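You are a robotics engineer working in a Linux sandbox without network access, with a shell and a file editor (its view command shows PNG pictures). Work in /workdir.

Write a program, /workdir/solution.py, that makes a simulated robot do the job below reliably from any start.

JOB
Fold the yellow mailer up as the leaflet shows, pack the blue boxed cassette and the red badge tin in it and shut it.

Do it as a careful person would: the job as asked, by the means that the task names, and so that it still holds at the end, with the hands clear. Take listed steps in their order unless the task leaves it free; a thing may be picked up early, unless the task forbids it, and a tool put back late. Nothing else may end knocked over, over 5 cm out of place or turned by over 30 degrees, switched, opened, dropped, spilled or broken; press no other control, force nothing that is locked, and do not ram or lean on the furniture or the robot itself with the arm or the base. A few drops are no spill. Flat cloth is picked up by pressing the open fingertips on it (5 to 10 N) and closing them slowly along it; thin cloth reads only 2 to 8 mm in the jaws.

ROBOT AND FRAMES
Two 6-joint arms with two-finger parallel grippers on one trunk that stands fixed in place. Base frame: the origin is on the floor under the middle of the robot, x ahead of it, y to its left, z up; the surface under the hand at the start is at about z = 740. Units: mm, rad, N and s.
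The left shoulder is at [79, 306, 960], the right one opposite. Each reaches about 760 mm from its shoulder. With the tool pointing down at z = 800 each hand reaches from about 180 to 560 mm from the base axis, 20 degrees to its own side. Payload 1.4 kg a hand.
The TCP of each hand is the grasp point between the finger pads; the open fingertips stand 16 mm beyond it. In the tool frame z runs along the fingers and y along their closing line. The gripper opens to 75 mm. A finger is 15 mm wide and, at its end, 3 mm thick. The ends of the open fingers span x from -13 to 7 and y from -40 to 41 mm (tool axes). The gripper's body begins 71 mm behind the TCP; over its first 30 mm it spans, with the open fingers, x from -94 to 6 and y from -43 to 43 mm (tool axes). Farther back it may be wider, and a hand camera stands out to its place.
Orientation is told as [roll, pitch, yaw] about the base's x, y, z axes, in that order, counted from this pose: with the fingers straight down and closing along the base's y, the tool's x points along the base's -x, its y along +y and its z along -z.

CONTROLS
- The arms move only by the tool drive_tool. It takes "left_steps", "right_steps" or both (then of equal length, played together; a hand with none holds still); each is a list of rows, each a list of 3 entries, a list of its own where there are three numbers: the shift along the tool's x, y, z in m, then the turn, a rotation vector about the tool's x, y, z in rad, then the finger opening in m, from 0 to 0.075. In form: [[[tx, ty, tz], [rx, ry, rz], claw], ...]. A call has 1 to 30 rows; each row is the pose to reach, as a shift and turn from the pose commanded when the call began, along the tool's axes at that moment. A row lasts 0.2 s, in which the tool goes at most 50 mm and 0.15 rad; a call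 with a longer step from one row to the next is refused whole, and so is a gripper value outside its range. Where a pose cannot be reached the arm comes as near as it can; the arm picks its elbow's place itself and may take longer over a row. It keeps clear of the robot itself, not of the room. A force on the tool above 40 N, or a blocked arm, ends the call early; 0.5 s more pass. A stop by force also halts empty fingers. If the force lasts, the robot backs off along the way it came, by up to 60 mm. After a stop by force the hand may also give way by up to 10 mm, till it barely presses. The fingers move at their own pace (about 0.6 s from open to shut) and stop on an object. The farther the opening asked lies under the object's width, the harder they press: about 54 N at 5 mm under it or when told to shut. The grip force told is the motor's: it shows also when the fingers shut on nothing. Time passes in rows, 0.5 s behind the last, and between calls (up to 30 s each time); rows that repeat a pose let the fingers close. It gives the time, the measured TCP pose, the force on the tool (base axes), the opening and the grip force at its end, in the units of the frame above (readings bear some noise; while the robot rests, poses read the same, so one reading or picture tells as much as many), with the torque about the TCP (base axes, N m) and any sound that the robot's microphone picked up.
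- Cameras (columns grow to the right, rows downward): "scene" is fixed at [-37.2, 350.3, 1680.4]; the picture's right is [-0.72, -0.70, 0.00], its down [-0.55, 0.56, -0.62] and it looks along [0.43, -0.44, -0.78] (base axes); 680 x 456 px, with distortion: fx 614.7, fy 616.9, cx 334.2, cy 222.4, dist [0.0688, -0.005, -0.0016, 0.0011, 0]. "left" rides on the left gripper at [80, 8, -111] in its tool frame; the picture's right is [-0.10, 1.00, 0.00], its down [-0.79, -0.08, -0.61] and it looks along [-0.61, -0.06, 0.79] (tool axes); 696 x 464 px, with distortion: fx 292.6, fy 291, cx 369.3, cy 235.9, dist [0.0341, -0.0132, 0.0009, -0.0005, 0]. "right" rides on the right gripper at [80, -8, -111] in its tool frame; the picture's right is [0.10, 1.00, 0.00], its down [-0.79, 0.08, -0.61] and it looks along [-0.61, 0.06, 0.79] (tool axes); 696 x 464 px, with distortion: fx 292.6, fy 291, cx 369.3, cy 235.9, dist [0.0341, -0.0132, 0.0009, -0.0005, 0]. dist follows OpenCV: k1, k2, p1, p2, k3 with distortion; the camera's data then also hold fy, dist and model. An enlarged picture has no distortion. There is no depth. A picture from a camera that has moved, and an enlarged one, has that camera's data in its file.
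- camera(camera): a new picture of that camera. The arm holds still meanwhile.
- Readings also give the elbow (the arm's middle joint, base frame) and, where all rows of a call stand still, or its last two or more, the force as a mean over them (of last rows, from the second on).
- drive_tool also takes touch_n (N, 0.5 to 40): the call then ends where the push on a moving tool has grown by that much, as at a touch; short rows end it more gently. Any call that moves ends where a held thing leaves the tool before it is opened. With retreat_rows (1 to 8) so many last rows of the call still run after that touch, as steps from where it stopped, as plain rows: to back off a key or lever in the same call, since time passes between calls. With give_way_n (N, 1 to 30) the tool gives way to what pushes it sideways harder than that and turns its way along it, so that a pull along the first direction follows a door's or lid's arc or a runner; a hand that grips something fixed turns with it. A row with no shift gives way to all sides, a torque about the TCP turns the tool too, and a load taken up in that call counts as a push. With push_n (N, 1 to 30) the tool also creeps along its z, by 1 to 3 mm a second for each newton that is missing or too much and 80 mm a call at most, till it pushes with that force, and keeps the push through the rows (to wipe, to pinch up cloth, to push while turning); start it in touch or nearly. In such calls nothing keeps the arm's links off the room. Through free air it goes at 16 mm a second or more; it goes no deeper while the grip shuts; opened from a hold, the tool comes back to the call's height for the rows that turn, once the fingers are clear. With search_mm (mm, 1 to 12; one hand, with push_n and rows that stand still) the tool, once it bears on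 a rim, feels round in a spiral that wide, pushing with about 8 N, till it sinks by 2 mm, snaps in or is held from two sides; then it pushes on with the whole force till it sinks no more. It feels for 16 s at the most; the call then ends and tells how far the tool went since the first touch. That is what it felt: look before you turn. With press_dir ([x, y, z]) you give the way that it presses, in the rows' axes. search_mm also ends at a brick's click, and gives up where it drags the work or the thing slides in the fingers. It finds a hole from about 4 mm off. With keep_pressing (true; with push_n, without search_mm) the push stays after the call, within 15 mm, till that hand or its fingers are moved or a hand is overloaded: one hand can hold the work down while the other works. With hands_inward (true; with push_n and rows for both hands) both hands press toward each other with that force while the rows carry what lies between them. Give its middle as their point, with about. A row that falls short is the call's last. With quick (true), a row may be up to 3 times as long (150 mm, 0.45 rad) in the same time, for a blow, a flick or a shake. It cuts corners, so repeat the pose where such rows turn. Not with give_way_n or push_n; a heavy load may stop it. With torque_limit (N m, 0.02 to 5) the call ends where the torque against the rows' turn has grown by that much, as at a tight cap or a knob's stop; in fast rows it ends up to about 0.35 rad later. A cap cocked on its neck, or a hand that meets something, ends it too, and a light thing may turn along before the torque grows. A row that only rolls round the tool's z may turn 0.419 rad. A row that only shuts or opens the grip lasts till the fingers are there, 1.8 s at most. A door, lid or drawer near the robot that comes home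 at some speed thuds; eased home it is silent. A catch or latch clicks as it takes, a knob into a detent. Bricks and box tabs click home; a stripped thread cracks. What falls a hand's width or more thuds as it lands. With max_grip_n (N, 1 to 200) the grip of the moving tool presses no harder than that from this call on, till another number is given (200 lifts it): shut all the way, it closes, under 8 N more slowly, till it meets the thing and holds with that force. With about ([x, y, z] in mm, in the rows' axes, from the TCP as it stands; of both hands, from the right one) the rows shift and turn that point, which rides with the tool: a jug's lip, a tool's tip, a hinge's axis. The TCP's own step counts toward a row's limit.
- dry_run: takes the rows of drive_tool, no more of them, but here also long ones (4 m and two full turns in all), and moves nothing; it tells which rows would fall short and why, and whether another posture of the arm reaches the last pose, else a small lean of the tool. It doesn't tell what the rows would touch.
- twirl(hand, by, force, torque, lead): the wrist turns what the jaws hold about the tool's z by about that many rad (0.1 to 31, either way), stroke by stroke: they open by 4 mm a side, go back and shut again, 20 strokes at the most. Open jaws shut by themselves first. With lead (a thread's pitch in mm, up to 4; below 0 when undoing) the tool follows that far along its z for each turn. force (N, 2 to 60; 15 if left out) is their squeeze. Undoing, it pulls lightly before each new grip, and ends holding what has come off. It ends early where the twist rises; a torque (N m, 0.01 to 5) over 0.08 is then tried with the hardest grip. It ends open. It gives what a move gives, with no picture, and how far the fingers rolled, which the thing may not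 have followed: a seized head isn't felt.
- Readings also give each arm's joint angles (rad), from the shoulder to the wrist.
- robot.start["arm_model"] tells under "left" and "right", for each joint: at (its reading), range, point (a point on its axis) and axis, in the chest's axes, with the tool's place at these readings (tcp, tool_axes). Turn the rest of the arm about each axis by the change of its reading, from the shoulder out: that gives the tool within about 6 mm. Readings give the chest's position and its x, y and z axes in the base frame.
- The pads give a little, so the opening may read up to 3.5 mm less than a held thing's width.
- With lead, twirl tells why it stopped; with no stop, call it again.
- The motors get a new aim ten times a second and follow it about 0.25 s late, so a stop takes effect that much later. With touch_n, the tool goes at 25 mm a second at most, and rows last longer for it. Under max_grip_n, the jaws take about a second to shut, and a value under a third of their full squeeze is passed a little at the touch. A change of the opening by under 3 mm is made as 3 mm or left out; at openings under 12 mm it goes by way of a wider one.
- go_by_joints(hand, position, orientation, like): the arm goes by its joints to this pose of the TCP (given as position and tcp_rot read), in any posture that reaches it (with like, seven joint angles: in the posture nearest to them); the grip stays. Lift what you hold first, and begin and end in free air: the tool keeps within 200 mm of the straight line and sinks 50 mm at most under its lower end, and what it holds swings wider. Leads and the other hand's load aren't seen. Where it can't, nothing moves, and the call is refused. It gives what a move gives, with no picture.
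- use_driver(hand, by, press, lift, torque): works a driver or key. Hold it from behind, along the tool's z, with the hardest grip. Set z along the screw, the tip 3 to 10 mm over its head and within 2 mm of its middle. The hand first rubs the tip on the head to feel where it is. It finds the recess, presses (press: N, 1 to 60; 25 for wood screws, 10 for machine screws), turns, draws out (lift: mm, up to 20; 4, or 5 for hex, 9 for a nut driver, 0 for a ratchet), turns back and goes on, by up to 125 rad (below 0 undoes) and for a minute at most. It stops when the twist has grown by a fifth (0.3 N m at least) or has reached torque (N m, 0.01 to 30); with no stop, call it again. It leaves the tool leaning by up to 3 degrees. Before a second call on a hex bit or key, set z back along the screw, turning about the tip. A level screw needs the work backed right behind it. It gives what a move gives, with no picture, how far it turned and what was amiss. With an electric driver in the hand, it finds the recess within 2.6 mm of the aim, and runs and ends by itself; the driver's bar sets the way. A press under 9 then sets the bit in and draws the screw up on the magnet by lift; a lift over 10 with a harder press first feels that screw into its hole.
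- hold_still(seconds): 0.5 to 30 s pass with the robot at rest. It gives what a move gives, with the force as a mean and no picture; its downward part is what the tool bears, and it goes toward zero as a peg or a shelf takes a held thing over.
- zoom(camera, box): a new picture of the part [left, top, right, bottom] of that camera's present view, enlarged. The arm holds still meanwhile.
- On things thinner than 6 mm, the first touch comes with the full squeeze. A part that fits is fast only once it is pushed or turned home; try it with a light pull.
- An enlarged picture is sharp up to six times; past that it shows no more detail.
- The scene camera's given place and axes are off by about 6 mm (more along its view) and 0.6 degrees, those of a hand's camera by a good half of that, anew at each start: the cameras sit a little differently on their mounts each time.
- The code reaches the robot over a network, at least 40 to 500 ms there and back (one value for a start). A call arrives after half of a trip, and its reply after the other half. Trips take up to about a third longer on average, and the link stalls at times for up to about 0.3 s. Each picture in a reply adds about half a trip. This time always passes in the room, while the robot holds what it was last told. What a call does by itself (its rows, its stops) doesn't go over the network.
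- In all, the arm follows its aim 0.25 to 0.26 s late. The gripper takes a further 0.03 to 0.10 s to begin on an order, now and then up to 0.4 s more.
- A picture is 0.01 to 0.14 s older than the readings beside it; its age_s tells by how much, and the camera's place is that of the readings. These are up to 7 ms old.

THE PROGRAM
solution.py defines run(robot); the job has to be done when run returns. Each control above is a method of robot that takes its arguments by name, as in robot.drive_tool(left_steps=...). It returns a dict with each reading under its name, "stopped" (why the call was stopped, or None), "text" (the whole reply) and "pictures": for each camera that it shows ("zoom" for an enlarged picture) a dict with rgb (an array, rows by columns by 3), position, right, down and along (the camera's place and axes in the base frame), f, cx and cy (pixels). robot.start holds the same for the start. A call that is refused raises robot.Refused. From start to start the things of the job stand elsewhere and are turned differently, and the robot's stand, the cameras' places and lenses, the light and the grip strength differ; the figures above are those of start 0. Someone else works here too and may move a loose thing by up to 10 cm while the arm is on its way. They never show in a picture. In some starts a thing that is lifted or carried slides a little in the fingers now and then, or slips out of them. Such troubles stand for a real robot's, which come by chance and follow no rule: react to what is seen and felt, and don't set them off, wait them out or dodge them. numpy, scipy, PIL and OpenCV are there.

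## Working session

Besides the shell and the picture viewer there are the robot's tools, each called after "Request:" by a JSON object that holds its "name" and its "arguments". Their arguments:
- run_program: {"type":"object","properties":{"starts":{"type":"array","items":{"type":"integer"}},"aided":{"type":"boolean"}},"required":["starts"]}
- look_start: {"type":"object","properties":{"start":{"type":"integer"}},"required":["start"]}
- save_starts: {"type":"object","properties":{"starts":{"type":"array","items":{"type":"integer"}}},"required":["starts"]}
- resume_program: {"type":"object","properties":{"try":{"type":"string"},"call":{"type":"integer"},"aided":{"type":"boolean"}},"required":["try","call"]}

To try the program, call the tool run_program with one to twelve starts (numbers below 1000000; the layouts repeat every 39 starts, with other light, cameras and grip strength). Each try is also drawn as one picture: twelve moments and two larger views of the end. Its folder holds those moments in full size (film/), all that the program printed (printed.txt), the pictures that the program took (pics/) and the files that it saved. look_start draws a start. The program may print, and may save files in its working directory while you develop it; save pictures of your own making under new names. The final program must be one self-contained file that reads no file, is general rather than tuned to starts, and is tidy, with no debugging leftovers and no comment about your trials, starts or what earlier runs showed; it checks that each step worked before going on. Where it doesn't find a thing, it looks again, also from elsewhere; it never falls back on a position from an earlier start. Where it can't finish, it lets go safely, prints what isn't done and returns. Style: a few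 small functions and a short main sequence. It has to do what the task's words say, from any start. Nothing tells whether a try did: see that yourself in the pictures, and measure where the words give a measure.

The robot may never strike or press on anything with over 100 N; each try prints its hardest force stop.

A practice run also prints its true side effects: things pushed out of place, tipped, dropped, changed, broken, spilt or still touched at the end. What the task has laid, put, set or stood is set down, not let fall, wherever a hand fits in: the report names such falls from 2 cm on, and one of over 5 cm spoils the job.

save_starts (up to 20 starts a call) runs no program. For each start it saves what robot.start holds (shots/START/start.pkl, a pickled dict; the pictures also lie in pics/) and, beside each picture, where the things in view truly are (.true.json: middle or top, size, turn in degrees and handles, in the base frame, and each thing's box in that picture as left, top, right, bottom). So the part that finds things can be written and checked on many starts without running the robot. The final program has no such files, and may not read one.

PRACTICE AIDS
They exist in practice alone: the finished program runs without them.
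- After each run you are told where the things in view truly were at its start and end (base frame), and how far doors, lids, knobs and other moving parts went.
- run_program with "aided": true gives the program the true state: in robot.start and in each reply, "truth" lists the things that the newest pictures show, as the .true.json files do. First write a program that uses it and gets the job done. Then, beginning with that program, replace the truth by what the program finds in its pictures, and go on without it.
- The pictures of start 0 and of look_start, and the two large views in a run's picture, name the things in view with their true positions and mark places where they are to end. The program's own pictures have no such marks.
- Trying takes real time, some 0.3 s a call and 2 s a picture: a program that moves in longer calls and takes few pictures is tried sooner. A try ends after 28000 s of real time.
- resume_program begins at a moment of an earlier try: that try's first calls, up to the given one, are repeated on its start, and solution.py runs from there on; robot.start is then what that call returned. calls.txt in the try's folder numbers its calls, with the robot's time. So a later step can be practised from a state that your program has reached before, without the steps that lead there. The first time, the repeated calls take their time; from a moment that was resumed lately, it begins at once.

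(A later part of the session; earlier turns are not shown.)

```bash
cd /workdir && cat dev/d_fold.py
```

```text
# ---------------------------------------------------------------- basic handling

REACH_OF_TIP = 4.5
PIVOT, CORNER_PIVOT = (0, 45, 0), (55, -10, 0)


def behind(radius, angle):
    """Where a fingertip is, seen along a crease, that holds a panel at this angle."""
    return polar(radius, angle) + polar(REACH_OF_TIP, angle - 90)


def stand_back(rig, *hands, out=180, height=160):
    """Takes hands to where they are out of the way and see the mailer."""
    spot = shift(*rig.world.box()[:3, 3])
    rig.swing(**{h: (pose_at(spot, h, (-40, out, height), lean=30, pitch=height / 4 - 35), 75) for h in hands})


def survey(rig, *cameras, moved=(5, 5, 2)):
    """Looks at the mailer, which may have moved by about so much (mm, mm, degrees)."""
    rig.world.doubt(np.arange(3), moved)
    if not rig.look(*cameras):
        raise Failed('the mailer does not look as it should')


def come_down(rig, hand, pose, opening, height=90):
    """Brings a hand from above to just over a pose."""
    rig.swing(**{hand: (raised(hand, pose, height), opening)})
    rig.move(speed=30, rest=2, **{hand: shift(z=8) @ pose})
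    rig.settle(hand, shift(z=8) @ pose)


def bear_down(rig, hand, force, **options):
    """Presses the fingertips on flat card, which also tells their true height."""
    rig.press(hand, force, **options)
    rig.world.touched(hand, rig.joints[hand], rig.gaps[hand], TABLE + 2 * HALF_CARD - force / 20)


def hold_down(rig, hand, pose, opening, force=22, height=90):
    come_down(rig, hand, pose, opening, height)
    bear_down(rig, hand, force, keep_pressing=True)


def let_up(rig, *hands, height=100):
    rig.move(speed=35, rest=1, **{h: raised(h, rig.aim(h), height) for h in hands})
    for hand in hands:
        rig.rebase(hand)


def follow(rig, move, *hands):
    """Takes note of a move of the mailer and looks where it has got to."""
    box = move @ rig.world.box()
    rig.world.doubt(np.arange(3), (12, 12, 6), (*box[:2, 3], rotvec(box)[2]))
    stand_back(rig, *hands)
    survey(rig, *hands)


def touching(hand, point):
    """The pose with the fingertips at a point, as upright as the reach allows."""
    lean = np.interp(-SIDE[hand] * point[1], (-100, 180), (0, 34))
    return pose_at(shift(*point), hand, (0, 0, 0), lean=lean, pitch=np.interp(point[0], (370, 600), (0, 32)))


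def shove(rig, hand, force, points, **options):
    """Slides pressed fingertips through points, and then eases their sideways pull."""
    aim = carry(rig.aim(hand), (1.5, 0, TIP))
    for point in [*points, points[-1], points[-1]]:
        to_go = (point - rig.tip(hand)) * (1, 1, 0)
        if np.linalg.norm(to_go) > 6:
            aim = np.maximum(aim + to_go, (300, -600, 0))
            rig.press(hand, force, touching(hand, aim), rest=1, speed=20)
    rig.press(hand, 6, touching(hand, np.r_[rig.tip(hand)[:2], aim[2]]), rest=1, **options)


def plan_turn(box, pivot, by, hand):
    """Where on the blank's rim a fingertip pulls it farthest about the pivot, and by how much."""
    rim, side = (EDGE_BEYOND < 0) & (EDGE_OWNER > 0), SIDE[hand]
    points = carry(box, EDGE_POINTS[rim] + 4 * EDGE_NORMALS[rim]) - HALF_CARD * Z
    radii = np.linalg.norm(points - pivot, axis=1)
    outward = (points - pivot) / radii[:, None]
    ways = side * np.cross(Z, outward)
    squareness = -np.sum(ways * (EDGE_NORMALS[rim] @ box[:3, :3].T), 1)

    def on_card(ahead, out):
        return panel_at(carry(inv(box), points + ahead * ways + out * outward)) >= 0
    usable = (radii > 110) & (squareness > 0.33)
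    for out in (-8, 0, 8):
        usable &= ~on_card(-14, out) & np.any([on_card(ahead, out) for ahead in (8, 16, 24, 32, 40)], 0)
    angles = np.linspace(0, by, 19)
    x, y, _ = np.array([carry(turn(Z, a, pivot), points) for a in angles]).T
    within = (x > max(310, pivot[0] - 90)) & (side * (y - pivot[1]) > 55) & (np.hypot(x - 60, y - 300 * side) < 560)
    steps = within.cumprod(1).sum(1) * usable
    best = np.argmax((steps - 1).clip(0) * (radii + 300) * squareness)
    if steps[best] < 2:
        raise Failed('no edge of the blank can be reached')
    return points[best], radii[best], angles[steps[best] - 1]


def turn_blank(rig, hand, by):
    """Turns the flat blank about the other hand's fingertips by pulling on its rim."""
    pivot = rig.tip(OTHER[hand])
    point, radius, by = plan_turn(rig.world.box(), pivot, by, hand)

    def place(angle, lead):
        return carry(turn(Z, angle + SIDE[hand] * np.degrees(lead / radius), pivot), point)
    come_down(rig, hand, touching(hand, place(0, -14)), 0, 70)
    rig.press(hand, 6)
    rig.world.touched(hand, rig.joints[hand], 0, TABLE - 0.3)
    trace('turn', by, 'at', carry(inv(rig.world.box()), point))
    shove(rig, hand, 6, [place(a, 9) for a in np.linspace(0, by, 2 + int(abs(by) / 18))[1:]])
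    let_up(rig, hand, height=70)
    return turn(Z, by, pivot)


def drag_blank(rig, hand, by):
    """Drags the flat blank a stretch with the pressed fingertips; the other hand makes way."""
    by = by * min(1, 130 / np.linalg.norm(by))
    if SIDE[hand] * by[1] < -30:
        stand_back(rig, OTHER[hand], out=190 + abs(by[1]))
    shove(rig, hand, 10, [rig.tip(hand) + by + 5 * unit(by)], keep_pressing=True)
    return shift(*by)


def slide_blank(rig, goal):
    """Brings the flat blank to a place: one hand drags it and is the pivot about which the other turns it."""
    holder = None
    for _ in range(20):
        now = rig.world.box()
        by = rotvec(goal @ inv(now))[2]
        pivot, target = carry(now, PIVOT), carry(goal, PIVOT)
        if by < -105:
            pivot, target[0] = carry(now, CORNER_PIVOT), max(target[0], 405)
        off = target - pivot
        distance = np.linalg.norm(off)
        if distance < 18 and abs(by) < 7:
            return let_up(rig, holder) if holder else None
        hand = 'left' if by <= -7 or distance > 90 else 'right' if by >= 7 else holder or 'left'
        if hand == holder and np.linalg.norm((rig.tip(hand) - pivot)[:2]) < 40:
            move = drag_blank(rig, hand, off) if distance >= 18 else turn_blank(rig, OTHER[hand], by)
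            follow(rig, move, OTHER[hand])
            continue
        if holder:
            let_up(rig, holder, height=70)
        stand_back(rig, OTHER[hand])
        hold_down(rig, hand, touching(hand, pivot), 0, 7, 70)
        survey(rig, OTHER[hand])
        holder = hand
    raise Failed('the blank does not follow the fingers')


def is_at(rig, goal, within=(20, 8)):
    return all(np.less(apart(rig.world.box(), goal), within))


def turn_box(rig, goal):
    """Takes the mailer by its upright front wall to a new place."""
    if is_at(rig, goal):
        return
    now, tilt = rig.world.box(), 90 - rig.world.angle('front')
    out, height = polar(42, 90 - tilt)
    grip = pose_at(now @ turn(Z, 180), 'right', (-35, -54 - out, height), lean=-tilt)
    stand_back(rig, 'left', out=350)
    come_down(rig, 'right', grip, 40, 200)
    rig.move(rest=6, max_grip_n=30, right=(grip, 0))
    by, middle = rotvec(goal @ inv(now))[2], now[:3, 3]
    moves = [shift(*(goal[:3, 3] - middle) * part + 2 * Z) @ turn(Z, by * part, middle) for part in np.linspace(0, 1, 7)]
    rig.move(speed=15, rest=1, right=[m @ grip for m in moves] + [goal @ inv(now) @ grip])
    rig.move(rest=3, right=(rig.aim('right'), 40))
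    rig.move(right=raised('right', rig.aim('right'), 100))
    follow(rig, goal @ inv(now), *HANDS)
    if not is_at(rig, goal, (30, 10)):
        raise Failed('the mailer slipped from the fingers')


def pinch_up(rig, name, ahead, roll=50):
    """Gives a flat flap a first bend: one fingertip presses inside its crease, the other lifts its edge."""
    hand, world = 'right', rig.world
    _, crease, axis, outline = PANELS[name]
    outward = np.cross(Z, axis)
    width = (outline @ outward[:2]).max() - crease @ outward

    def pinch(angle, opening):
        spot = rig.spot()
        inside = carry(inv(spot) @ world.box(), crease - 8 * outward)[1] * SIDE[hand]
        return pose_at(spot, hand, (ahead, inside, HALF_CARD), lean=-np.sign(inside) * angle,
                       finger=-np.sign(inside) * opening / 2)
    rig.swing(**{hand: (raised(hand, pinch(-2.4, 75), 60), 75)})
    survey(rig, hand, moved=(2, 2, 0.5))
    come_down(rig, hand, pinch(-2.4, 75), 75, 25)
    lag = rig.aim(hand) @ inv(pinch(-2.4, 75))
    rig.press(hand, 20, rest=8)
    rig.move(rest=8, max_grip_n=14, **{hand: (lag @ pinch(-2.4, width + 8), width - 12)})
    rig.press(hand, 20, [lag @ pinch(a, width + 8) for a in (-1.8, -1.2, -0.6, 0, 0.5, 1, 2, 3, 5, 8)], rest=0)
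    rig.press(hand, 20, [lag @ pinch(a, width + 6) for a in np.linspace(14, roll, 7)], rest=0)
    rig.move(rest=3, **{hand: (shift(z=10) @ lag @ pinch(roll, 75), 75)})
    rig.move(**{hand: [shift(z=45) @ lag @ pinch(roll / 2, 75), raised(hand, lag @ pinch(0, 75), 80)]})
    rig.rebase(hand)
    world.expect(name, max(20, world.angle(name)), 10)
    survey(rig, hand)


def lift_flaps(rig, goal, flaps):
    """With the blank at a place, gives flaps (name: how far ahead they are pinched) a first bend."""
    for name, ahead in flaps.items():
        for _ in range(5):
            if rig.world.angle(name) > 18:
                break
            if not is_at(rig, goal, (30, 10)):
                slide_blank(rig, goal)
            stand_back(rig, 'left', out=400 if ('inner', 1) in flaps else 300)
            pinch_up(rig, name, ahead)
        if rig.world.angle(name) <= 18:
            raise Failed('a flap does not come up')


# ---------------------------------------------------------------- front and back walls

def bend_wall(rig, name, hand, angle):
    """Pushes the front or the back wall over to an angle while the other hand holds the base down."""
    world, holder = rig.world, OTHER[hand]
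    stand_back(rig, *HANDS, height=160 if name == 'back' else 240)
    if name == 'back':
        hold_down(rig, holder, pose_at(rig.spot(), holder, (-30, 18, 0), lean=25), 0, 18)
    else:
        come_down(rig, holder, pose_at(rig.spot(), holder, (-30, -12, 30)), 0, 210)
        rig.move(rest=1, **{holder: pose_at(rig.spot(), holder, (-30, 15, 8))})
        bear_down(rig, holder, 18, keep_pressing=True)
    survey(rig, hand, moved=(8, 8, 2))
    spot, now = rig.spot(), world.angle(name)

    def tip(place):
        return pose_at(spot, hand, (-30, 54 + place[0], place[1]), lean=50)

    def push(*places, speed=14):
        rig.move(speed=speed, rest=1, **{hand: [tip(p) for p in places]})

    def begin_at(place):
        rig.swing(**{hand: (raised(hand, tip(np.add(place, (20, 0))), 50), 0)})
        rig.move(**{hand: tip(place)})
        rig.settle(hand, tip(place))
    if name == 'front':
        begin_at((72, 11) if now < 45 else behind(50, now - 25))
        push((50, 11) if now < 45 else behind(50, now), behind(48, max(now, 40)))
    else:
        begin_at((235, 9))
        if now < 20:
            arc = [polar(r, a) for r, a in ((178, 32), (176, 50), (173, 70), (170, 95))]
            under, over = (np.interp(world.angle('tuck'), (22, 32), reach) for reach in ((205, 182), (198, 176)))
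            push((under, 9), (over, 45), (172, 50), *arc)
            push(*arc[::-1], (200, 70), (200, 14), speed=30)
        push((100, 14), behind(50, 35), behind(50, 60))
    push(*[behind(50, a) for a in np.linspace(80, angle, 6)])
    rig.settle(hand, tip(behind(50, angle)), gain=1)
    rig.wait(20)
    watch(rig, 'bent', hand)
    push(*[behind(50, a) for a in np.linspace(angle, 65, 6)[1:]], (90, 50), speed=20)
    world.expect(name, 0.67 * angle - 12, 6)
    for side in (1, -1):
        world.expect((name + ' ear', side), -15, 12)
    if name == 'back':
        world.expect('lid', -12, 10)
        world.doubt(2 + NAMES.index('tuck'), 8)
    else:
        rig.move(**{holder: pose_at(spot, holder, (-30, -12, 40))})
    let_up(rig, holder, height=100 if name == 'back' else 200)
    stand_back(rig, *HANDS, height=240)
    survey(rig, *HANDS)


def set_crease(rig, name, bend, angle, least, aim):
    """Bends a crease further and further till it stays beyond the least angle by itself."""
    for _ in range(3):
        if rig.world.angle(name) > least:
            return
        bend(angle)
        if rig.world.angle(name) > 45:
            angle = min(angle + (aim - rig.world.angle(name)) / 0.7, 172)
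    if rig.world.angle(name) <= least:
        raise Failed('a crease springs back')


def raise_wall(rig, name, hand):
    set_crease(rig, name, lambda angle: bend_wall(rig, name, hand, angle), 152, 79, 86)


# ---------------------------------------------------------------- ears and side walls

MAILER_SIDE = {'left': -1, 'right': 1}


def hold_base(rig, hand):
    hold_down(rig, hand, pose_at(rig.spot(), hand, (-20, 8, 0), lean=25, pitch=15), 0, 18, 100)


def release_base(rig, hand):
    let_up(rig, hand, height=100)
    rig.move(speed=40, **{hand: shift(y=130 * SIDE[hand]) @ rig.aim(hand)})
    stand_back(rig, hand)


def bend_ear(rig, hand, wall, angle):
    """Turns an ear in to an angle with the closed fingers."""
    spot, end = rig.spot(), 1 if wall == 'back' else -1
    name = (wall + ' ear', MAILER_SIDE[hand])

    def tip(radius, turned, height=20):
        out, inward = behind(radius, turned)
        swung = np.interp(turned, (70, 135), (0, 1)) * (end > 0)
        return pose_at(spot, hand, (end * (56 - inward), 80 + out, height), lean=47 - 3 * swung,
                       pitch=22 * (end > 0) * (1 - swung), yaw=-50 * swung)
    first, clear = rig.world.angle(name) - 35, 60 if end > 0 else 45
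    rig.swing(**{hand: (shift(y=SIDE[hand] * 70) @ tip(clear, first, 70), 0)})
    rig.move(**{hand: tip(clear, first, 11)})
    rig.move(speed=12, rest=1, **{hand: [tip(np.interp(a, (20, 70), (42, 38)), a, np.interp(a, (20, 70), (11, 20)))
                                         for a in np.linspace(first + 20, angle, 9)]})
    rig.settle(hand, tip(38, angle), gain=1)
    rig.wait(12)
    watch(rig, 'bent', hand)
    rig.move(speed=14, **{hand: [tip(34, 135, 24), tip(30, 110, 32), tip(30, 85, 40), tip(30, 60, 48),
                                 shift(y=SIDE[hand] * 60) @ tip(45, 50, 80)]})
    rig.world.expect(name, 0.63 * angle - 10, 12)
    rig.world.doubt(2 + NAMES.index(wall), 3)
    stand_back(rig, hand)
    survey(rig, hand, moved=(3, 3, 2))


def fold_ears(rig, hand):
    ears = {wall: (wall + ' ear', MAILER_SIDE[hand]) for wall in ('front', 'back')}
    if min(map(rig.world.angle, ears.values())) > 62:
        return
    hold_base(rig, OTHER[hand])
    survey(rig, hand)
    for wall, name in ears.items():
        set_crease(rig, name, lambda angle: bend_ear(rig, hand, wall, angle), 155, 62, 85)
    release_base(rig, OTHER[hand])


def hold_ears(rig, hand):
    """Nips the ears of one side and slides down them, which draws the back and the front wall upright."""
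    starts = [pose_at(rig.spot(), hand, (ahead, 80, height), pitch=22) for ahead, height in ((18, 22), (-14, 18), (0, 14))]
    come_down(rig, hand, shift(z=-8) @ starts[0], 60, 110)
    lag = rig.aim(hand) @ inv(starts[0])
    for k, start in enumerate(starts):
        if k:
            rig.move(rest=2, **{hand: [shift(z=10) @ rig.aim(hand), (shift(z=10) @ rig.aim(hand), 24)]})
            rig.move(speed=12, rest=1, **{hand: lag @ start})
        rig.move(rest=7, max_grip_n=15, **{hand: (lag @ start, 0)})
        rig.move(speed=4, rest=2, **{hand: shift(z=TABLE - 4 - carry(start, (0, 0, TIP))[2]) @ lag @ start})
    rig.press(hand, 15, keep_pressing=True)
    watch(rig, 'nipped', hand)
    for name in ('front', 'back', ('front ear', MAILER_SIDE[hand]), ('back ear', MAILER_SIDE[hand])):
        rig.world.expect(name, 89, 5)
    survey(rig, OTHER[hand], moved=(5, 5, 2))


# The inner fingertip's distance from the middle and its height, the hand's lean, and its opening.
LIFT = [(220, 8, 45, 0), (176, 6, 50, 0), (152, 6, 55, 0), (149, 20, 57, 0), (134, 30, 60, 0), (118, 37, 62, 0),
        (102, 44, 64, 0)]
OVER = [(86, 47, 65, 0), (90, 56, 65, 0), (89, 86, 65, 0), (76, 84, 65, 0), (69, 78, 65, 0)]
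WIPE = [(60, 75, 60, 0), (54, 68, 44, 0)]
AWAY = [(70, 92, 55, 0), (130, 100, 45, 0), (180, 50, 45, 0)]
CREASE = [(88, 79, 65, 38), (65, 81, 65, 38), (51, 73, 45, 38), (51, 58, 45, 37), (52, 47, 45, 39)]
ROLL = [(51, 32, 30, 34), (51, 16, 14, 33), (51, 0, 2, 33)]
SQUEEZE = [(69, 11, 0, 16), (76, 8, 0, 8.5), (76, -2, 0, 8.5)]


def along_strip(rig, hand, rows, pitch):
    return [(pose_at(rig.spot(), hand, (pitch / 1.5 - 19, out, height), lean=lean, pitch=pitch, finger=-opening / 2), opening)
            for out, height, lean, opening in rows]


def lift_strip(rig, hand):
    lift = along_strip(rig, hand, LIFT, 10)
    rig.swing(**{hand: (raised(hand, lift[0][0], 80), 0)})
    rig.move(**{hand: lift[0]})
    rig.settle(hand, lift[0][0])
    for name, angle in (('outer', 45), ('top', 35), ('inner', 40)):
        rig.world.expect((name, MAILER_SIDE[hand]), max(angle, rig.world.angle((name, MAILER_SIDE[hand]))), 15)
    rig.move(speed=8, **{hand: lift[1:]})


def iron_top(rig, hand):
    """Wipes over the narrow top of a lifted strip, whose outer crease would not bend by itself."""
    over, wipe, away, back = (along_strip(rig, hand, rows, 10) for rows in (OVER, WIPE, AWAY, LIFT[3:]))
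    rig.move(speed=8, rest=1, **{hand: over})
    watch(rig, 'over', hand)
    rig.press(hand, 22, wipe, speed=1.5, rest=30)
    watch(rig, 'ironed', hand)
    _, out, height = carry(inv(rig.spot()), rig.tip(hand))
    rig.rebase(hand)
    rig.move(speed=12, **{hand: away})
    if abs(out) > 46 or not 25 < height < 60:
        raise Failed('the fingertips slipped off the side strip')
    rig.move(speed=8, **{hand: back})


def roll_side(rig, hand, loosen=False):
    """Rolls a side strip over the ears: the inner finger folds, the outer one backs the wall."""
    spot, side, holder = rig.spot(), MAILER_SIDE[hand], OTHER[hand]
    crease, roll, squeeze = (along_strip(rig, hand, rows, 25) for rows in (CREASE, ROLL, SQUEEZE))
    lift_strip(rig, hand)
    if loosen:
        rig.press(holder, 15, (rig.aim(holder), 16), rest=4, keep_pressing=True)
    iron_top(rig, hand)
    rig.move(speed=5, **{hand: crease[:3]})
    watch(rig, 'raised', hand)
    if np.linalg.norm(rig.tip(hand) - carry(crease[2][0], (1.5, 0, TIP))) > 11:
        raise Failed('the outer wall does not come upright')
    rig.move(speed=5, rest=1, **{hand: crease[3:]})
    watch(rig, 'bent', hand)
    rig.press(hand, 12, rest=29)
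    rig.rebase(hand)
    rig.clicks = 0
    rig.world.expect(('inner', side), 65, 15)
    rig.move(speed=6, rest=1, **{hand: roll})
    rig.move(speed=2, rest=6, max_grip_n=200, **{hand: squeeze})
    watch(rig, 'squeezed', hand)
    if not 6 < rig.gaps[hand] < 11:
        raise Failed('the inner wall does not come down')
    wall = rig.tip(hand)
    rig.move(rest=3, **{hand: (rig.aim(hand), 30)})
    press_home(rig, hand, shift(*wall[:2], TABLE + 66) @ frame(spot[:3, :3]))
    rig.world.lock('front', 'back', *[(name, side) for name in ('outer', 'top', 'inner', 'front ear', 'back ear')])
    let_up(rig, hand, height=50)
    stand_back(rig, hand)
    survey(rig, hand, moved=(4, 4, 2))


def press_home(rig, hand, top):
    """Presses on the top of a rolled wall till both of its tabs have clicked into their slots."""
    for ahead in (0, -26, 22):
        pose = pose_at(top, hand, (ahead, 0, 0), pitch=25)
        rig.move(rest=3, **{hand: [shift(z=22) @ pose, (shift(z=22) @ pose, 0)]})
        rig.move(rest=1, **{hand: shift(z=6) @ pose})
        rig.settle(hand, shift(z=6) @ pose, within=1.5)
        rig.press(hand, 20, rest=10)
        watch(rig, f'pressed {rig.clicks}', hand)
        rig.rebase(hand)
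        if rig.clicks >= 2:
            return
        if rig.tip(hand)[2] < TABLE + 45:
            break
        rig.move(**{hand: shift(z=22) @ pose})
    raise Failed('the tabs do not click into their slots')


def hold_wall(rig, hand, ahead=-24, height=22):
    """Holds the box by a finished side wall."""
    come_down(rig, hand, pose_at(rig.spot(), hand, (ahead, 80, height), pitch=28), 32, 97 - height)
    rig.move(rest=6, max_grip_n=40, **{hand: (rig.aim(hand), 0)})
    if not 5 < rig.gaps[hand] < 14:
        raise Failed('the fingers missed the wall')
    rig.press(hand, 10, keep_pressing=True)
    survey(rig, OTHER[hand], moved=(4, 4, 2))


def release_wall(rig, hand):
    rig.move(rest=3, **{hand: (rig.aim(hand), 32)})
    let_up(rig, hand, height=75)
    stand_back(rig, hand)


def carry_box(rig, goal, within=14):
    """Takes the box by its right wall to a new place."""
    if is_at(rig, goal, (within, 2 + within / 3.5)):
        return
    hold_wall(rig, 'right')
    rig.swing(left=aside(rig, 'left'))
    rig.rebase('right')
    move, grip = goal @ inv(rig.world.box()), rig.aim('right')
    rig.move(speed=15, rest=1, right=[shift(z=5) @ grip, shift(z=5) @ move @ grip, shift(z=-2) @ move @ grip])
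    rig.move(rest=3, right=(rig.aim('right'), 32))
    rig.move(right=raised('right', rig.aim('right'), 75))
    follow(rig, move, *HANDS)
    if not is_at(rig, goal, (22, 8)):
        raise Failed('the box slipped from the fingers')


def roll_right(rig):
    if ('inner', 1) not in rig.world.locked:
        hold_ears(rig, 'left')
        for _ in range(2):
            if min(map(rig.world.angle, ('front', 'back'))) < 87:
                rig.move(rest=3, left=(rig.aim('left'), 24))
                let_up(rig, 'left', height=90)
                hold_ears(rig, 'left')
        roll_side(rig, 'right', loosen=True)
        let_up(rig, 'left', height=100)
        stand_back(rig, 'left')


def roll_left(rig):
    if ('inner', -1) not in rig.world.locked:
        carry_box(rig, rig.places['left side'], 30)
        hold_wall(rig, 'right')
        roll_side(rig, 'left')
        release_wall(rig, 'right')
```

```bash
cd /workdir && cat dev/f_main.py && cat dev/e_pack.py
```

```text
# ---------------------------------------------------------------- the job

def find_mailer(rig):
    """Looks for the mailer with both hands, if need be from other places and all over the table."""
    rig.world.doubt(np.arange(3), (8, 8, 4))
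    for out, height in ((180, 160), (260, 230), (130, 200)):
        stand_back(rig, *HANDS, out=out, height=height)
        views = [rig.view(hand) for hand in HANDS]
        if rig.world.locate(views):
            return
        rig.world.search(views + [rig.view('scene')], 200, 180)
        if rig.world.locate(views):
            return
    raise Failed('the mailer is not to be seen')


def look_round(rig):
    """Finds the things, and learns the arms' errors by looking at the blank from several poses."""
    world, views = rig.world, [rig.view(camera) for camera in ('scene', *HANDS)]
    world.x[0] = 400
    world.search(views, 200, 180)
    if not world.locate(views):
        find_mailer(rig)
    for name in PICKER:
        overlap, _, place = max((find_thing(world, view, name) for view in views), key=lambda match: match[0])
        rig.places[name] = place if overlap > 0.3 else None
    for lean, yaw, out, height in ((0, 10, 130, 125), (25, 70, 140, 100), (-5, 0, 125, 90)):
        rig.swing(**{h: pose_at(shift(*world.box()[:3, 3]), h, (-20, out, height), lean=lean) @ turn(Z, SIDE[h] * yaw)
                     for h in HANDS})
        views = [rig.view(hand) for hand in HANDS]
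        for view in views:
            world.fit_fingertips(view)
        if not world.locate(views):
            find_mailer(rig)
        trace('calibrated', world.x[19:31], world.x[31:43])


def make_room(rig):
    """Chooses where to work: on the table, within reach and clear of the cassette's stand."""
    stand, tin = (seek(rig, name)[1][:2, 3] for name in PICKER)
    rig.places['stand'] = rig.places['cassette']
    ahead = max(375, min(rig.world.x[0], tin[0]) - 25)
    middle, last = min(-110, stand[1] - 375), min(-55, stand[1] - 405)
    for name, (x, y, yaw) in {'strips': (ahead - 45, middle, -90), 'walls': (ahead, middle + 45, 180),
                              'sides': (min(ahead, 395), min(-55, last + 55), -90), 'left side': (min(ahead, 395), last, -90),
                              'packing': (385, min(0, stand[1] - 235), -90), 'lid': (385, 0, -90)}.items():
        rig.places[name] = shift(x, y, TABLE + HALF_CARD) @ turn(Z, yaw)
    park_tin(rig, min(middle - 300, last - 280))
    find_mailer(rig)


def let_go(rig):
    """Sets down what is carried, opens the fingers and draws both hands back."""
    rig.command = dict(rig.joints)
    carried, rig.carrying = rig.carrying, None
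    if carried and rig.gaps[PICKER[carried]] > 10:
        hand = PICKER[carried]
        rig.move(speed=5, touch_n=6, **{hand: shift(z=TABLE - rig.tip(hand)[2]) @ rig.aim(hand)})
    for hand in sorted(HANDS, key=lambda hand: hand == rig.holder):
        rig.move(rest=3, **{hand: (rig.aim(hand), min(rig.gaps[hand] + 22, 75) if rig.gaps[hand] > 1 else 0)})
        if rig.tip(hand)[2] < TABLE + 130:
            rig.move(speed=15, **{hand: between(raised(hand, rig.aim(hand), 100), rig.aim(hand) @ shift(z=-100), 0.5)})
        rig.rebase(hand)


STEPS = [
    ('finding the things', look_round),
    ('making room', make_room),
    ('lifting the side strips', lambda rig: lift_flaps(rig, rig.places['strips'], {('inner', 1): 0, ('inner', -1): 0})),
    ('lifting the ends', lambda rig: lift_flaps(rig, rig.places['walls'], {'front': -35, 'tuck': -10})),
    ('raising the back wall', lambda rig: raise_wall(rig, 'back', 'right')),
    ('raising the front wall', lambda rig: raise_wall(rig, 'front', 'left')),
    ('turning the mailer', lambda rig: turn_box(rig, rig.places['sides'])),
    ('turning in the left ears', lambda rig: fold_ears(rig, 'left')),
    ('turning in the right ears', lambda rig: fold_ears(rig, 'right')),
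    ('rolling the right wall', roll_right),
    ('rolling the left wall', roll_left),
    ('moving the box', lambda rig: carry_box(rig, rig.places['packing'])),
    ('packing the cassette', lambda rig: pack(rig, 'cassette', put_cassette, FLOOR, (18, -2), (28, 7))),
    ('packing the tin', lambda rig: pack(rig, 'tin', put_tin, FLOOR + 17, (8, 0), (22, 32))),
    ('moving the box to the middle', lambda rig: carry_box(rig, rig.places['lid'])),
    ('bending the left wing', lambda rig: fold_wing(rig, 'left')),
    ('bending the right wing', lambda rig: fold_wing(rig, 'right')),
    ('shutting the lid', shut_lid)]


def attempt(rig, step):
    """Does a step, a few times over if it fails. Gives what went wrong last, or None."""
    problem = None
    for _ in range(5):
        try:
            if problem:
                let_go(rig)
                find_mailer(rig)
            return step(rig)
        except (Failed, rig.robot.Refused) as error:
            problem = str(error)
            trace('PROBLEM', problem, where())
    return problem


def run(robot):
    rig = Rig(robot)
    for k, (name, step) in enumerate(STEPS):
        trace('STEP', name)
        problem = attempt(rig, step)
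        if problem:
            attempt(rig, let_go)
            print(f'Stopped: {problem}. Not done:', ', '.join(name for name, _ in STEPS[k:]))
            return


# ---------------------------------------------------------------- tin and cassette

PICKER = {'cassette': 'left', 'tin': 'right'}
FLOOR = TABLE + 2 * HALF_CARD


def aside(rig, hand):
    """A pose that leaves all the room in front of the robot to the other arm."""
    return pose_at(shift(330, 0, TABLE), hand, (0, 370, 170), lean=10, pitch=10), 75


def seek(rig, name):
    """Finds the tin or the cassette from close above it, if need be after looking from elsewhere."""
    hand = PICKER[name]
    rig.swing(**{OTHER[hand]: aside(rig, OTHER[hand])})
    lookouts = [(x, SIDE[hand] * y) for y in (300, 470, 170) for x in (340, 470)]
    last = rig.places.get(name)
    for _ in range(12):
        x, y = lookouts.pop(0) if last is None else last[:2, 3]
        rig.swing(**{hand: (raised(hand, pose_at(shift(max(x - 25, 300), y, TABLE), hand, (0, 0, 0)), 135), 75)})
        overlap, posture, last = find_thing(rig.world, rig.view(hand), name)
        trace('seek', name, round(overlap, 2), posture, None if last is None else (last[:2, 3], rotvec(last)[2:]), truly(name))
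        if overlap > 0.7 and np.linalg.norm(last[:2, 3] - (x, y)) < 40:
            rig.places[name] = last
            return posture, last
        if overlap < 0.3:
            last = None
            if not lookouts:
                break
    raise Failed(f'the {name} is not to be seen')


def tin_grip(place, yaw=50):
    return pose_at(place, 'right', (0, 0, 5), yaw=yaw)


def grasp_path(name, posture, place):
    """The poses by which the open fingers come round a thing, and its width between them.

    They only just span a flat cassette: the front one pushes it a little while the other comes down behind it.
    """
    if name == 'tin':
        return [tin_grip(place)], 49
    if posture == 'upright':
        return [pose_at(place, 'left', (0, 0, 54), yaw=90)], 16
    bearing = np.degrees(np.arctan2(place[1, 3] - 300, place[0, 3] - 60))
    place = place @ turn(Z, 180 * (rotvec(place)[2] < bearing - 20))
    return [pose_at(place, 'left', (ahead, 0, 7), lean=-tilt, yaw=90, finger=-37.5)
            for ahead, tilt in ((-48, 22), (-36, 22), (-33, 10), (-31, 0))], 69


def take(rig, name):
    """Shuts the fingers from above on the tin or the cassette. Tells how it lay."""
    hand = PICKER[name]
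    for _ in range(3):
        posture, place = seek(rig, name)
        path, width = grasp_path(name, posture, place)
        come_down(rig, hand, shift(z=22) @ path[0], 75, 55)
        lag = rig.aim(hand) @ inv(shift(z=30) @ path[0])
        overlap, _, there = find_thing(rig.world, rig.view(hand), name)
        trace('closer', name, round(overlap, 2), None if there is None else (there[:2, 3], rotvec(there)[2:]), truly(name))
        if overlap > 0.3 and apart(there, place)[0] < 12:
            break
        let_up(rig, hand, height=55)
    rig.move(speed=12, rest=1, **{hand: lag @ path[0]})
    rig.settle(hand, path[0])
    lag = rig.aim(hand) @ inv(path[0])
    rig.move(speed=4, **{hand: [lag @ pose for pose in path]})
    rig.move(rest=8, max_grip_n=25, **{hand: (rig.aim(hand), 0)})
    watch(rig, 'grasped', hand)
    if abs(rig.gaps[hand] - width) > 4:
        raise Failed(f'the fingers missed the {name}')
    rig.carrying = name
    return posture


def bring(rig, hand, goal):
    """Carries what a hand holds to a pose over the box, coming from the side to keep clear of the lid."""
    grip = rig.aim(hand)
    rig.move(speed=18, **{hand: [shift(z=30) @ grip, raised(hand, grip, 60), shift(y=195 * SIDE[hand]) @ goal, goal]})
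    rig.settle(hand, goal)


def drag_thing(rig, hand, place, by):
    """Slides a thing with the closed fingertips pressed on its middle. Gives the height at which they met it."""
    come_down(rig, hand, pose_at(shift(*place[:2, 3], TABLE), hand, (0, 0, 78), lean=15, pitch=20), 0, 20)
    rig.press(hand, 5, rest=50)
    watch(rig, 'stood', hand)
    goal = rig.tip(hand) + by - 3 * unit(by)
    for _ in range(3):
        rig.press(hand, 5, shift(*(goal - rig.tip(hand))[:2]) @ rig.aim(hand), speed=4, rest=3)
    watch(rig, 'stood', hand)
    let_up(rig, hand, height=80)
    return goal[2]


def park_tin(rig, beyond):
    """Moves the tin to the right where it takes up room that the folding needs."""
    if seek(rig, 'tin')[1][1, 3] < beyond + 15:
        return
    take(rig, 'tin')
    x, y = rig.places['tin'][:2, 3]
    start, move = rig.aim('right'), shift(min(470 - x, 0), beyond - y)
    rig.move(speed=15, rest=1, right=[shift(z=10) @ start, shift(z=10) @ move @ start, move @ start])
    rig.carrying, rig.places['tin'] = None, move @ rig.places['tin']
    rig.move(rest=3, right=(move @ start, 75))
    rig.move(right=raised('right', move @ start, 80))
    if seek(rig, 'tin')[1][1, 3] > beyond + 20:
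        raise Failed('the tin slipped from the fingers')


def lay_cassette_down(rig):
    """Stands the cassette on its edge at the back wall and lets it down flat along the front finger."""
    hand, spot = 'left', rig.spot() @ shift(y=-2)

    def standing(ahead, height, tilt):
        return spot @ shift(ahead, 0, height) @ turn(Y, -tilt) @ pose_at(np.eye(4), hand, (0, 0, 46), yaw=90)

    def letting(ahead, height, tilt, opening):
        return pose_at(spot, hand, (ahead, 0, height), lean=-tilt, yaw=90, finger=-opening / 2), opening
    bring(rig, hand, standing(5, 78, 12))
    rig.move(speed=10, rest=1, left=[standing(22, 40, 20), standing(34, 14, 25), standing(42, 10, 25)])
    rig.press(hand, 4, rest=6)
    watch(rig, 'stood', hand)
    rig.rebase(hand)
    rig.carrying = None
    rig.move(speed=4, rest=1, left=[letting(13, 42, 25, 20), letting(-2, 33, 18, 40), letting(-18, 26, 10, 48),
                                    letting(-33, 24, 2, 50)])
    rig.move(left=[letting(-26, 70, 5, 50), letting(-36, 110, 12, 50)])


def set_down(rig, hand, goal, opening):
    """Lowers what a hand holds flat into the box till it touches, and lets go."""
    bring(rig, hand, shift(z=TABLE + 85 - carry(goal, (0, 0, TIP))[2]) @ goal)
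    rig.move(speed=10, rest=1, **{hand: shift(z=8) @ goal})
    rig.press(hand, 4, rest=6)
    watch(rig, 'stood', hand)
    rig.carrying = None
    rig.move(rest=4, **{hand: (rig.aim(hand), opening)})
    let_up(rig, hand, height=80)


def put_cassette(rig):
    """Takes the cassette out of its stand, or off the table if it has fallen, and puts it into the box."""
    posture, place = seek(rig, 'cassette')
    across, along, _ = carry(inv(rig.places['stand']), place[:3, 3])
    if posture == 'flat' and abs(across) < 88 and abs(along) < 120:
        by = (np.copysign(100, across) - across) * rig.places['stand'][:3, 0]
        drag_thing(rig, 'left', place, by)
        rig.places['cassette'] = shift(*by) @ place
    posture, rig.places['cassette'] = take(rig, 'cassette'), None
    if posture == 'upright':
        lay_cassette_down(rig)
    else:
        set_down(rig, 'left', pose_at(rig.spot(), 'left', (0, 0, 10), yaw=90), 75)


def put_tin(rig):
    _, rig.places['tin'] = take(rig, 'tin'), None
    set_down(rig, 'right', tin_grip(rig.spot() @ shift(z=HALF_CARD + 17), 90), 62)


def look_in(rig, name, bed):
    """Looks into the box for a thing. If it is there, gives its frame and whether it seems to lie flat on its bed."""
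    hand = PICKER[name]
    rig.swing(**{hand: (pose_at(rig.spot(), hand, (-22, 10, 125), lean=-12, yaw=90), 75)})
    overlap, posture, place = find_thing(rig.world, rig.view(hand), name, bed)
    trace('packed?', name, round(overlap, 2), posture, None if place is None else (place[:2, 3], rotvec(place)[2:]), truly(name))
    rig.move(**{hand: shift(y=110 * SIDE[hand]) @ rig.aim(hand)})
    stand_back(rig, hand)
    survey(rig, hand)
    if overlap > 0.3 and all(abs(carry(inv(rig.spot()), place[:3, 3]))[:2] < (56, 85)):
        return place, overlap > 0.78 and posture == 'flat'
    return None


def pack(rig, name, put, bed, middle, play):
    """Puts a thing into the box, and sees that it lies flat within so much play of a middle, clear of the lid's flaps."""
    if rig.places[name] is not None or not look_in(rig, name, bed):
        put(rig)
    for _ in range(3):
        found = look_in(rig, name, bed)
        if not found:
            raise Failed(f'the {name} is not in the box')
        place, flat = found
        lie = inv(rig.spot()) @ place
        if flat and all(abs(lie[:2, 3] - middle) < play) and abs(rotvec(lie)[2]) < 12:
            return
        goal = middle if flat else (np.copysign(12, -lie[0, 3]), 0)
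        height = drag_thing(rig, PICKER[name], place, rig.spot()[:3, :2] @ (goal - lie[:2, 3]))
    if height > bed + 25:
        raise Failed(f'the {name} does not lie flat in the box')


# ---------------------------------------------------------------- the lid

# The angles of lid and tuck flap; the left hand's tilt, yaw and opening; its front fingertip's distance from the crease.
CLOSING = [(-90, 92, 34, 128, 36, 35), (-10, 102, 26, 112, 55, 39), (-7, 118, 9, 95, 57, 35), (-4, 122, 4, 90, 40, 35),
           (22, 106, 0, 90, 45, 41), (45, 112, 12, 90, 45, 38.5), (68, 119, 18, 90, 45, 31)]


def lid_spot(rig):
    """Like spot, but on the lid's crease with z along the lid."""
    return rig.world.panels()['lid'] @ shift(y=114.8) @ turn(X, -90) @ turn(Z, 90)


def wing_pose(spot, hand, out, forward, opening, turned=0):
    """The pose with the front fingertip so far out from a wing's crease and in front of the lid."""
    swung = turn(Z, SIDE[hand] * turned, (0, 72 * SIDE[hand], 0))
    yaw = np.interp(out, (-20, 14, 85), (90, 82, 72))
    return pose_at(spot @ swung, hand, (-forward, 72 + out, 52), yaw=yaw, pitch=65, finger=-opening / 2), opening


def twist_wing(rig, hand):
    """Gives a wing its first bend between both fingers, so that the loose lid is not pushed away."""
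    spot, name = lid_spot(rig), ('wing', MAILER_SIDE[hand])
    rig.swing(**{hand: wing_pose(spot, hand, 85, 25, 50)})
    rig.move(speed=15, rest=1, **{hand: wing_pose(spot, hand, 14, 25, 50)})
    rig.move(rest=4, **{hand: wing_pose(spot, hand, 14, 3, 6)})
    rig.move(speed=8, rest=15, **{hand: [wing_pose(spot, hand, 14, 3, 6, a) for a in np.linspace(12, 92, 7)]})
    watch(rig, 'twisted', hand)
    rig.move(speed=12, **{hand: [wing_pose(spot, hand, 18, 12, 30, 75), wing_pose(spot, hand, 25, 20, 45, 45),
                                 wing_pose(spot, hand, 85, 20, 45, 35)]})
    rig.world.expect(name, 45, 10)
    rig.world.doubt(2 + NAMES.index('lid'), 4)
    stand_back(rig, hand)
    survey(rig, *HANDS, moved=(3, 3, 1))
    rig.world.expect(name, min(rig.world.angle(name), 55), 3)


def squeeze_wing(rig, hand, gap):
    """Pushes a wing round with the front finger and squeezes it against the lid, which the other finger backs."""
    spot, name = lid_spot(rig), ('wing', MAILER_SIDE[hand])

    def holding(radius, angle):
        out, forward = behind(radius, angle)
        return wing_pose(spot, hand, out, forward, max(forward, 0) + 16)
    first = rig.world.angle(name) - 25
    rig.swing(**{hand: holding(85, min(first, 25))})
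    rig.move(speed=15, **{hand: holding(42, first)})
    rig.settle(hand, holding(42, first)[0])
    rig.move(speed=8, rest=1, **{hand: [holding(np.interp(a, (30, 90), (42, 36)), a) for a in np.linspace(first, 135, 8)[1:]]})
    rig.settle(hand, holding(36, 135)[0], gain=1)
    lag = rig.aim(hand) @ inv(holding(36, 135)[0])
    rig.move(speed=5, rest=6, max_grip_n=30, **{hand: (lag @ wing_pose(spot, hand, -33, gap - 1.5, gap)[0], gap)})
    rig.wait(10)
    watch(rig, 'squeezed', hand)
    rig.move(speed=10, **{hand: [holding(36, a) for a in (135, 110, 85)] + [wing_pose(spot, hand, 90, 36, 56)]})
    rig.world.expect(name, 95, 8)
    rig.world.doubt(2 + NAMES.index('lid'), 8)
    stand_back(rig, hand)
    survey(rig, *HANDS, moved=(4, 4, 2))


def check_wings(rig):
    """Looks anew at the wings with both hands, and gives the smaller of their angles."""
    wings = [('wing', side) for side in (1, -1)]
    for name in wings:
        rig.world.expect(name, rig.world.angle(name), 6)
    stand_back(rig, *HANDS)
    survey(rig, *HANDS, moved=(3, 3, 1))
    return min(map(rig.world.angle, wings))


def fold_wing(rig, hand):
    name = ('wing', MAILER_SIDE[hand])
    if rig.world.angle(name) > 88:
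        return
    carry_box(rig, rig.places['lid'], 30)
    hold_wall(rig, OTHER[hand], -34, 36)
    for _ in range(3):
        if rig.world.angle(name) < 25:
            twist_wing(rig, hand)
    set_crease(rig, name, lambda angle: squeeze_wing(rig, hand, 3 + 33 * np.sin(np.radians(angle))), 156, 88, 95)
    release_wall(rig, OTHER[hand])


def back_up(rig, hand):
    """Sets the closed fingertips behind the back wall, under the open lid."""
    def tip(ahead, out, height, tilt=22):
        place = rig.spot() @ shift(ahead, SIDE[hand] * out, height) @ turn(Y, tilt) @ turn(X, -58 * SIDE[hand])
        return pose_at(place, hand, (0, 0, 0), yaw=35)
    rig.swing(**{hand: (tip(60, 160, 100, 0), 0)})
    rig.move(**{hand: [tip(75, 120, 35, 12), tip(75, 70, 24), tip(75, 33, 24)]})
    rig.settle(hand, tip(75, 33, 24))
    rig.move(speed=8, rest=2, **{hand: shift(x=-20) @ rig.aim(hand)})


def on_lid(lid, along, off=0):
    """A point by the lid, seen from the side: ahead of the box's middle, and up."""
    return (54, 60.8) + polar(along, 90 + lid) + polar(off, lid)


def cupping(spot, point, tilt, yaw, opening, finger=-0.5):
    """The left hand's pose with its front fingertip at a point, tilted toward the robot."""
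    place = spot @ shift(point[0], -18, point[1]) @ turn(Y, -tilt) @ turn(X, -14)
    return pose_at(place, 'left', (0, 0, 0), yaw=yaw, finger=finger * opening), opening


def guiding(spot, lid, tuck, tilt, yaw, opening, along):
    """The pose that holds lid and tuck flap at these angles.

    At first the front finger's slope bears on the flap's rim; later its tip is on the flap and the other on the lid.
    """
    slope, crease = lid + tuck, on_lid(lid, 104.7)
    if slope < 100:
        point = polar(55.7, 90 + slope) - polar(55.7 - along, 90 + max(slope, 72)) + polar(6, tilt)
    else:
        point = polar(along, 90 + slope)
    return cupping(spot, crease + polar(1.4, slope) + point, tilt, yaw, opening)


def tuck_in(rig):
    """Folds the tuck flap and brings lid and flap down between the left fingers, while the right ones back the box."""
    back_up(rig, 'right')
    survey(rig, 'left', moved=(5, 5, 3))
    backing = shift(*rig.tip('right') - carry(rig.aim('right'), (1.5, 0, TIP)) - X) @ rig.aim('right')
    spot, lid = rig.spot(), rig.world.angle('lid') + rig.world.angle('back') - 90
    corners = np.array([(lid, min(rig.world.angle('tuck'), 45), *CLOSING[0][2:]), *CLOSING])
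    corners[:, 0] = np.maximum(corners[:, 0], lid)
    path = np.concatenate([np.linspace(a, b, n + 1)[1:] for a, b, n in zip(corners, corners[1:], (5, 3, 3, 2, 4, 4, 4))])
    first = guiding(spot, *corners[0])[0]
    rig.swing(left=(shift(-20, 15, 38) @ first, 36))
    rig.move(left=shift(z=15) @ first)
    rig.settle('left', shift(z=15) @ first)
    rig.world.expect('lid', 15, 15)
    rig.world.expect('tuck', 62, 10)
    leads = {hand: np.zeros(3) for hand in HANDS}
    for row in path:
        rise = np.interp(row[0], (-22, -5), (0, 1))
        rig.track(leads, left=guiding(spot, *row), right=(shift(0, 16 * rise, 28 * rise) @ backing, 0))
        if row[0] > 40 and leads['left'][0] + leads['left'][2] < -20:
            raise Failed('the lid does not come down')
    watch(rig, 'cupped', 'left')


def lower_lid(rig):
    tuck_in(rig)
    spot = rig.spot()
    rig.move(speed=6, rest=1, left=[cupping(spot, on_lid(a, 62, 0), tilt, 90, 70, 0.5) for a, tilt in ((78, 6), (87, 0))])
    watch(rig, 'low', 'left')
    rig.press('left', 12, rest=25)
    watch(rig, 'shut', 'left')
    let_up(rig, 'left', height=60)
    backing = rig.aim('right')
    rig.move(right=[shift(20, -40, 0) @ backing, shift(10, -120, 30) @ turn(Y, -15, rig.tip('right')) @ backing])
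    rig.world.expect('lid', 88, 6)
    rig.world.expect('tuck', 88, 6)
    stand_back(rig, *HANDS)
    survey(rig, *HANDS)


def shut_lid(rig):
    """Lowers the lid and presses it home; the height of the fingertips tells whether it is right down."""
    check_wings(rig)
    if rig.world.angle('lid') < -10:
        for hand in HANDS:
            fold_wing(rig, hand)
    if rig.world.angle('lid') < 15:
        turn_box(rig, rig.places['lid'])
    if rig.world.angle('lid') < 60:
        lower_lid(rig)
    if rig.world.angle('lid') < 60:
        raise Failed('the lid springs open')
    come_down(rig, 'left', pose_at(rig.spot(), 'left', (-28, 0, 78), lean=10), 0, 50)
    rig.press('left', 18, rest=50)
    watch(rig, 'home', 'left')
    height = rig.tip('left')[2] - TABLE
    let_up(rig, 'left', height=70)
    rig.world.expect('lid', 90 - 0.7 * (height - 62), 6)
    rig.wait(5)
    if check_wings(rig) < 45:
        raise Failed('a wing is outside')
    if height > 69 or rig.world.angle('lid') < 79:
        raise Failed('the lid does not stay right down')
```

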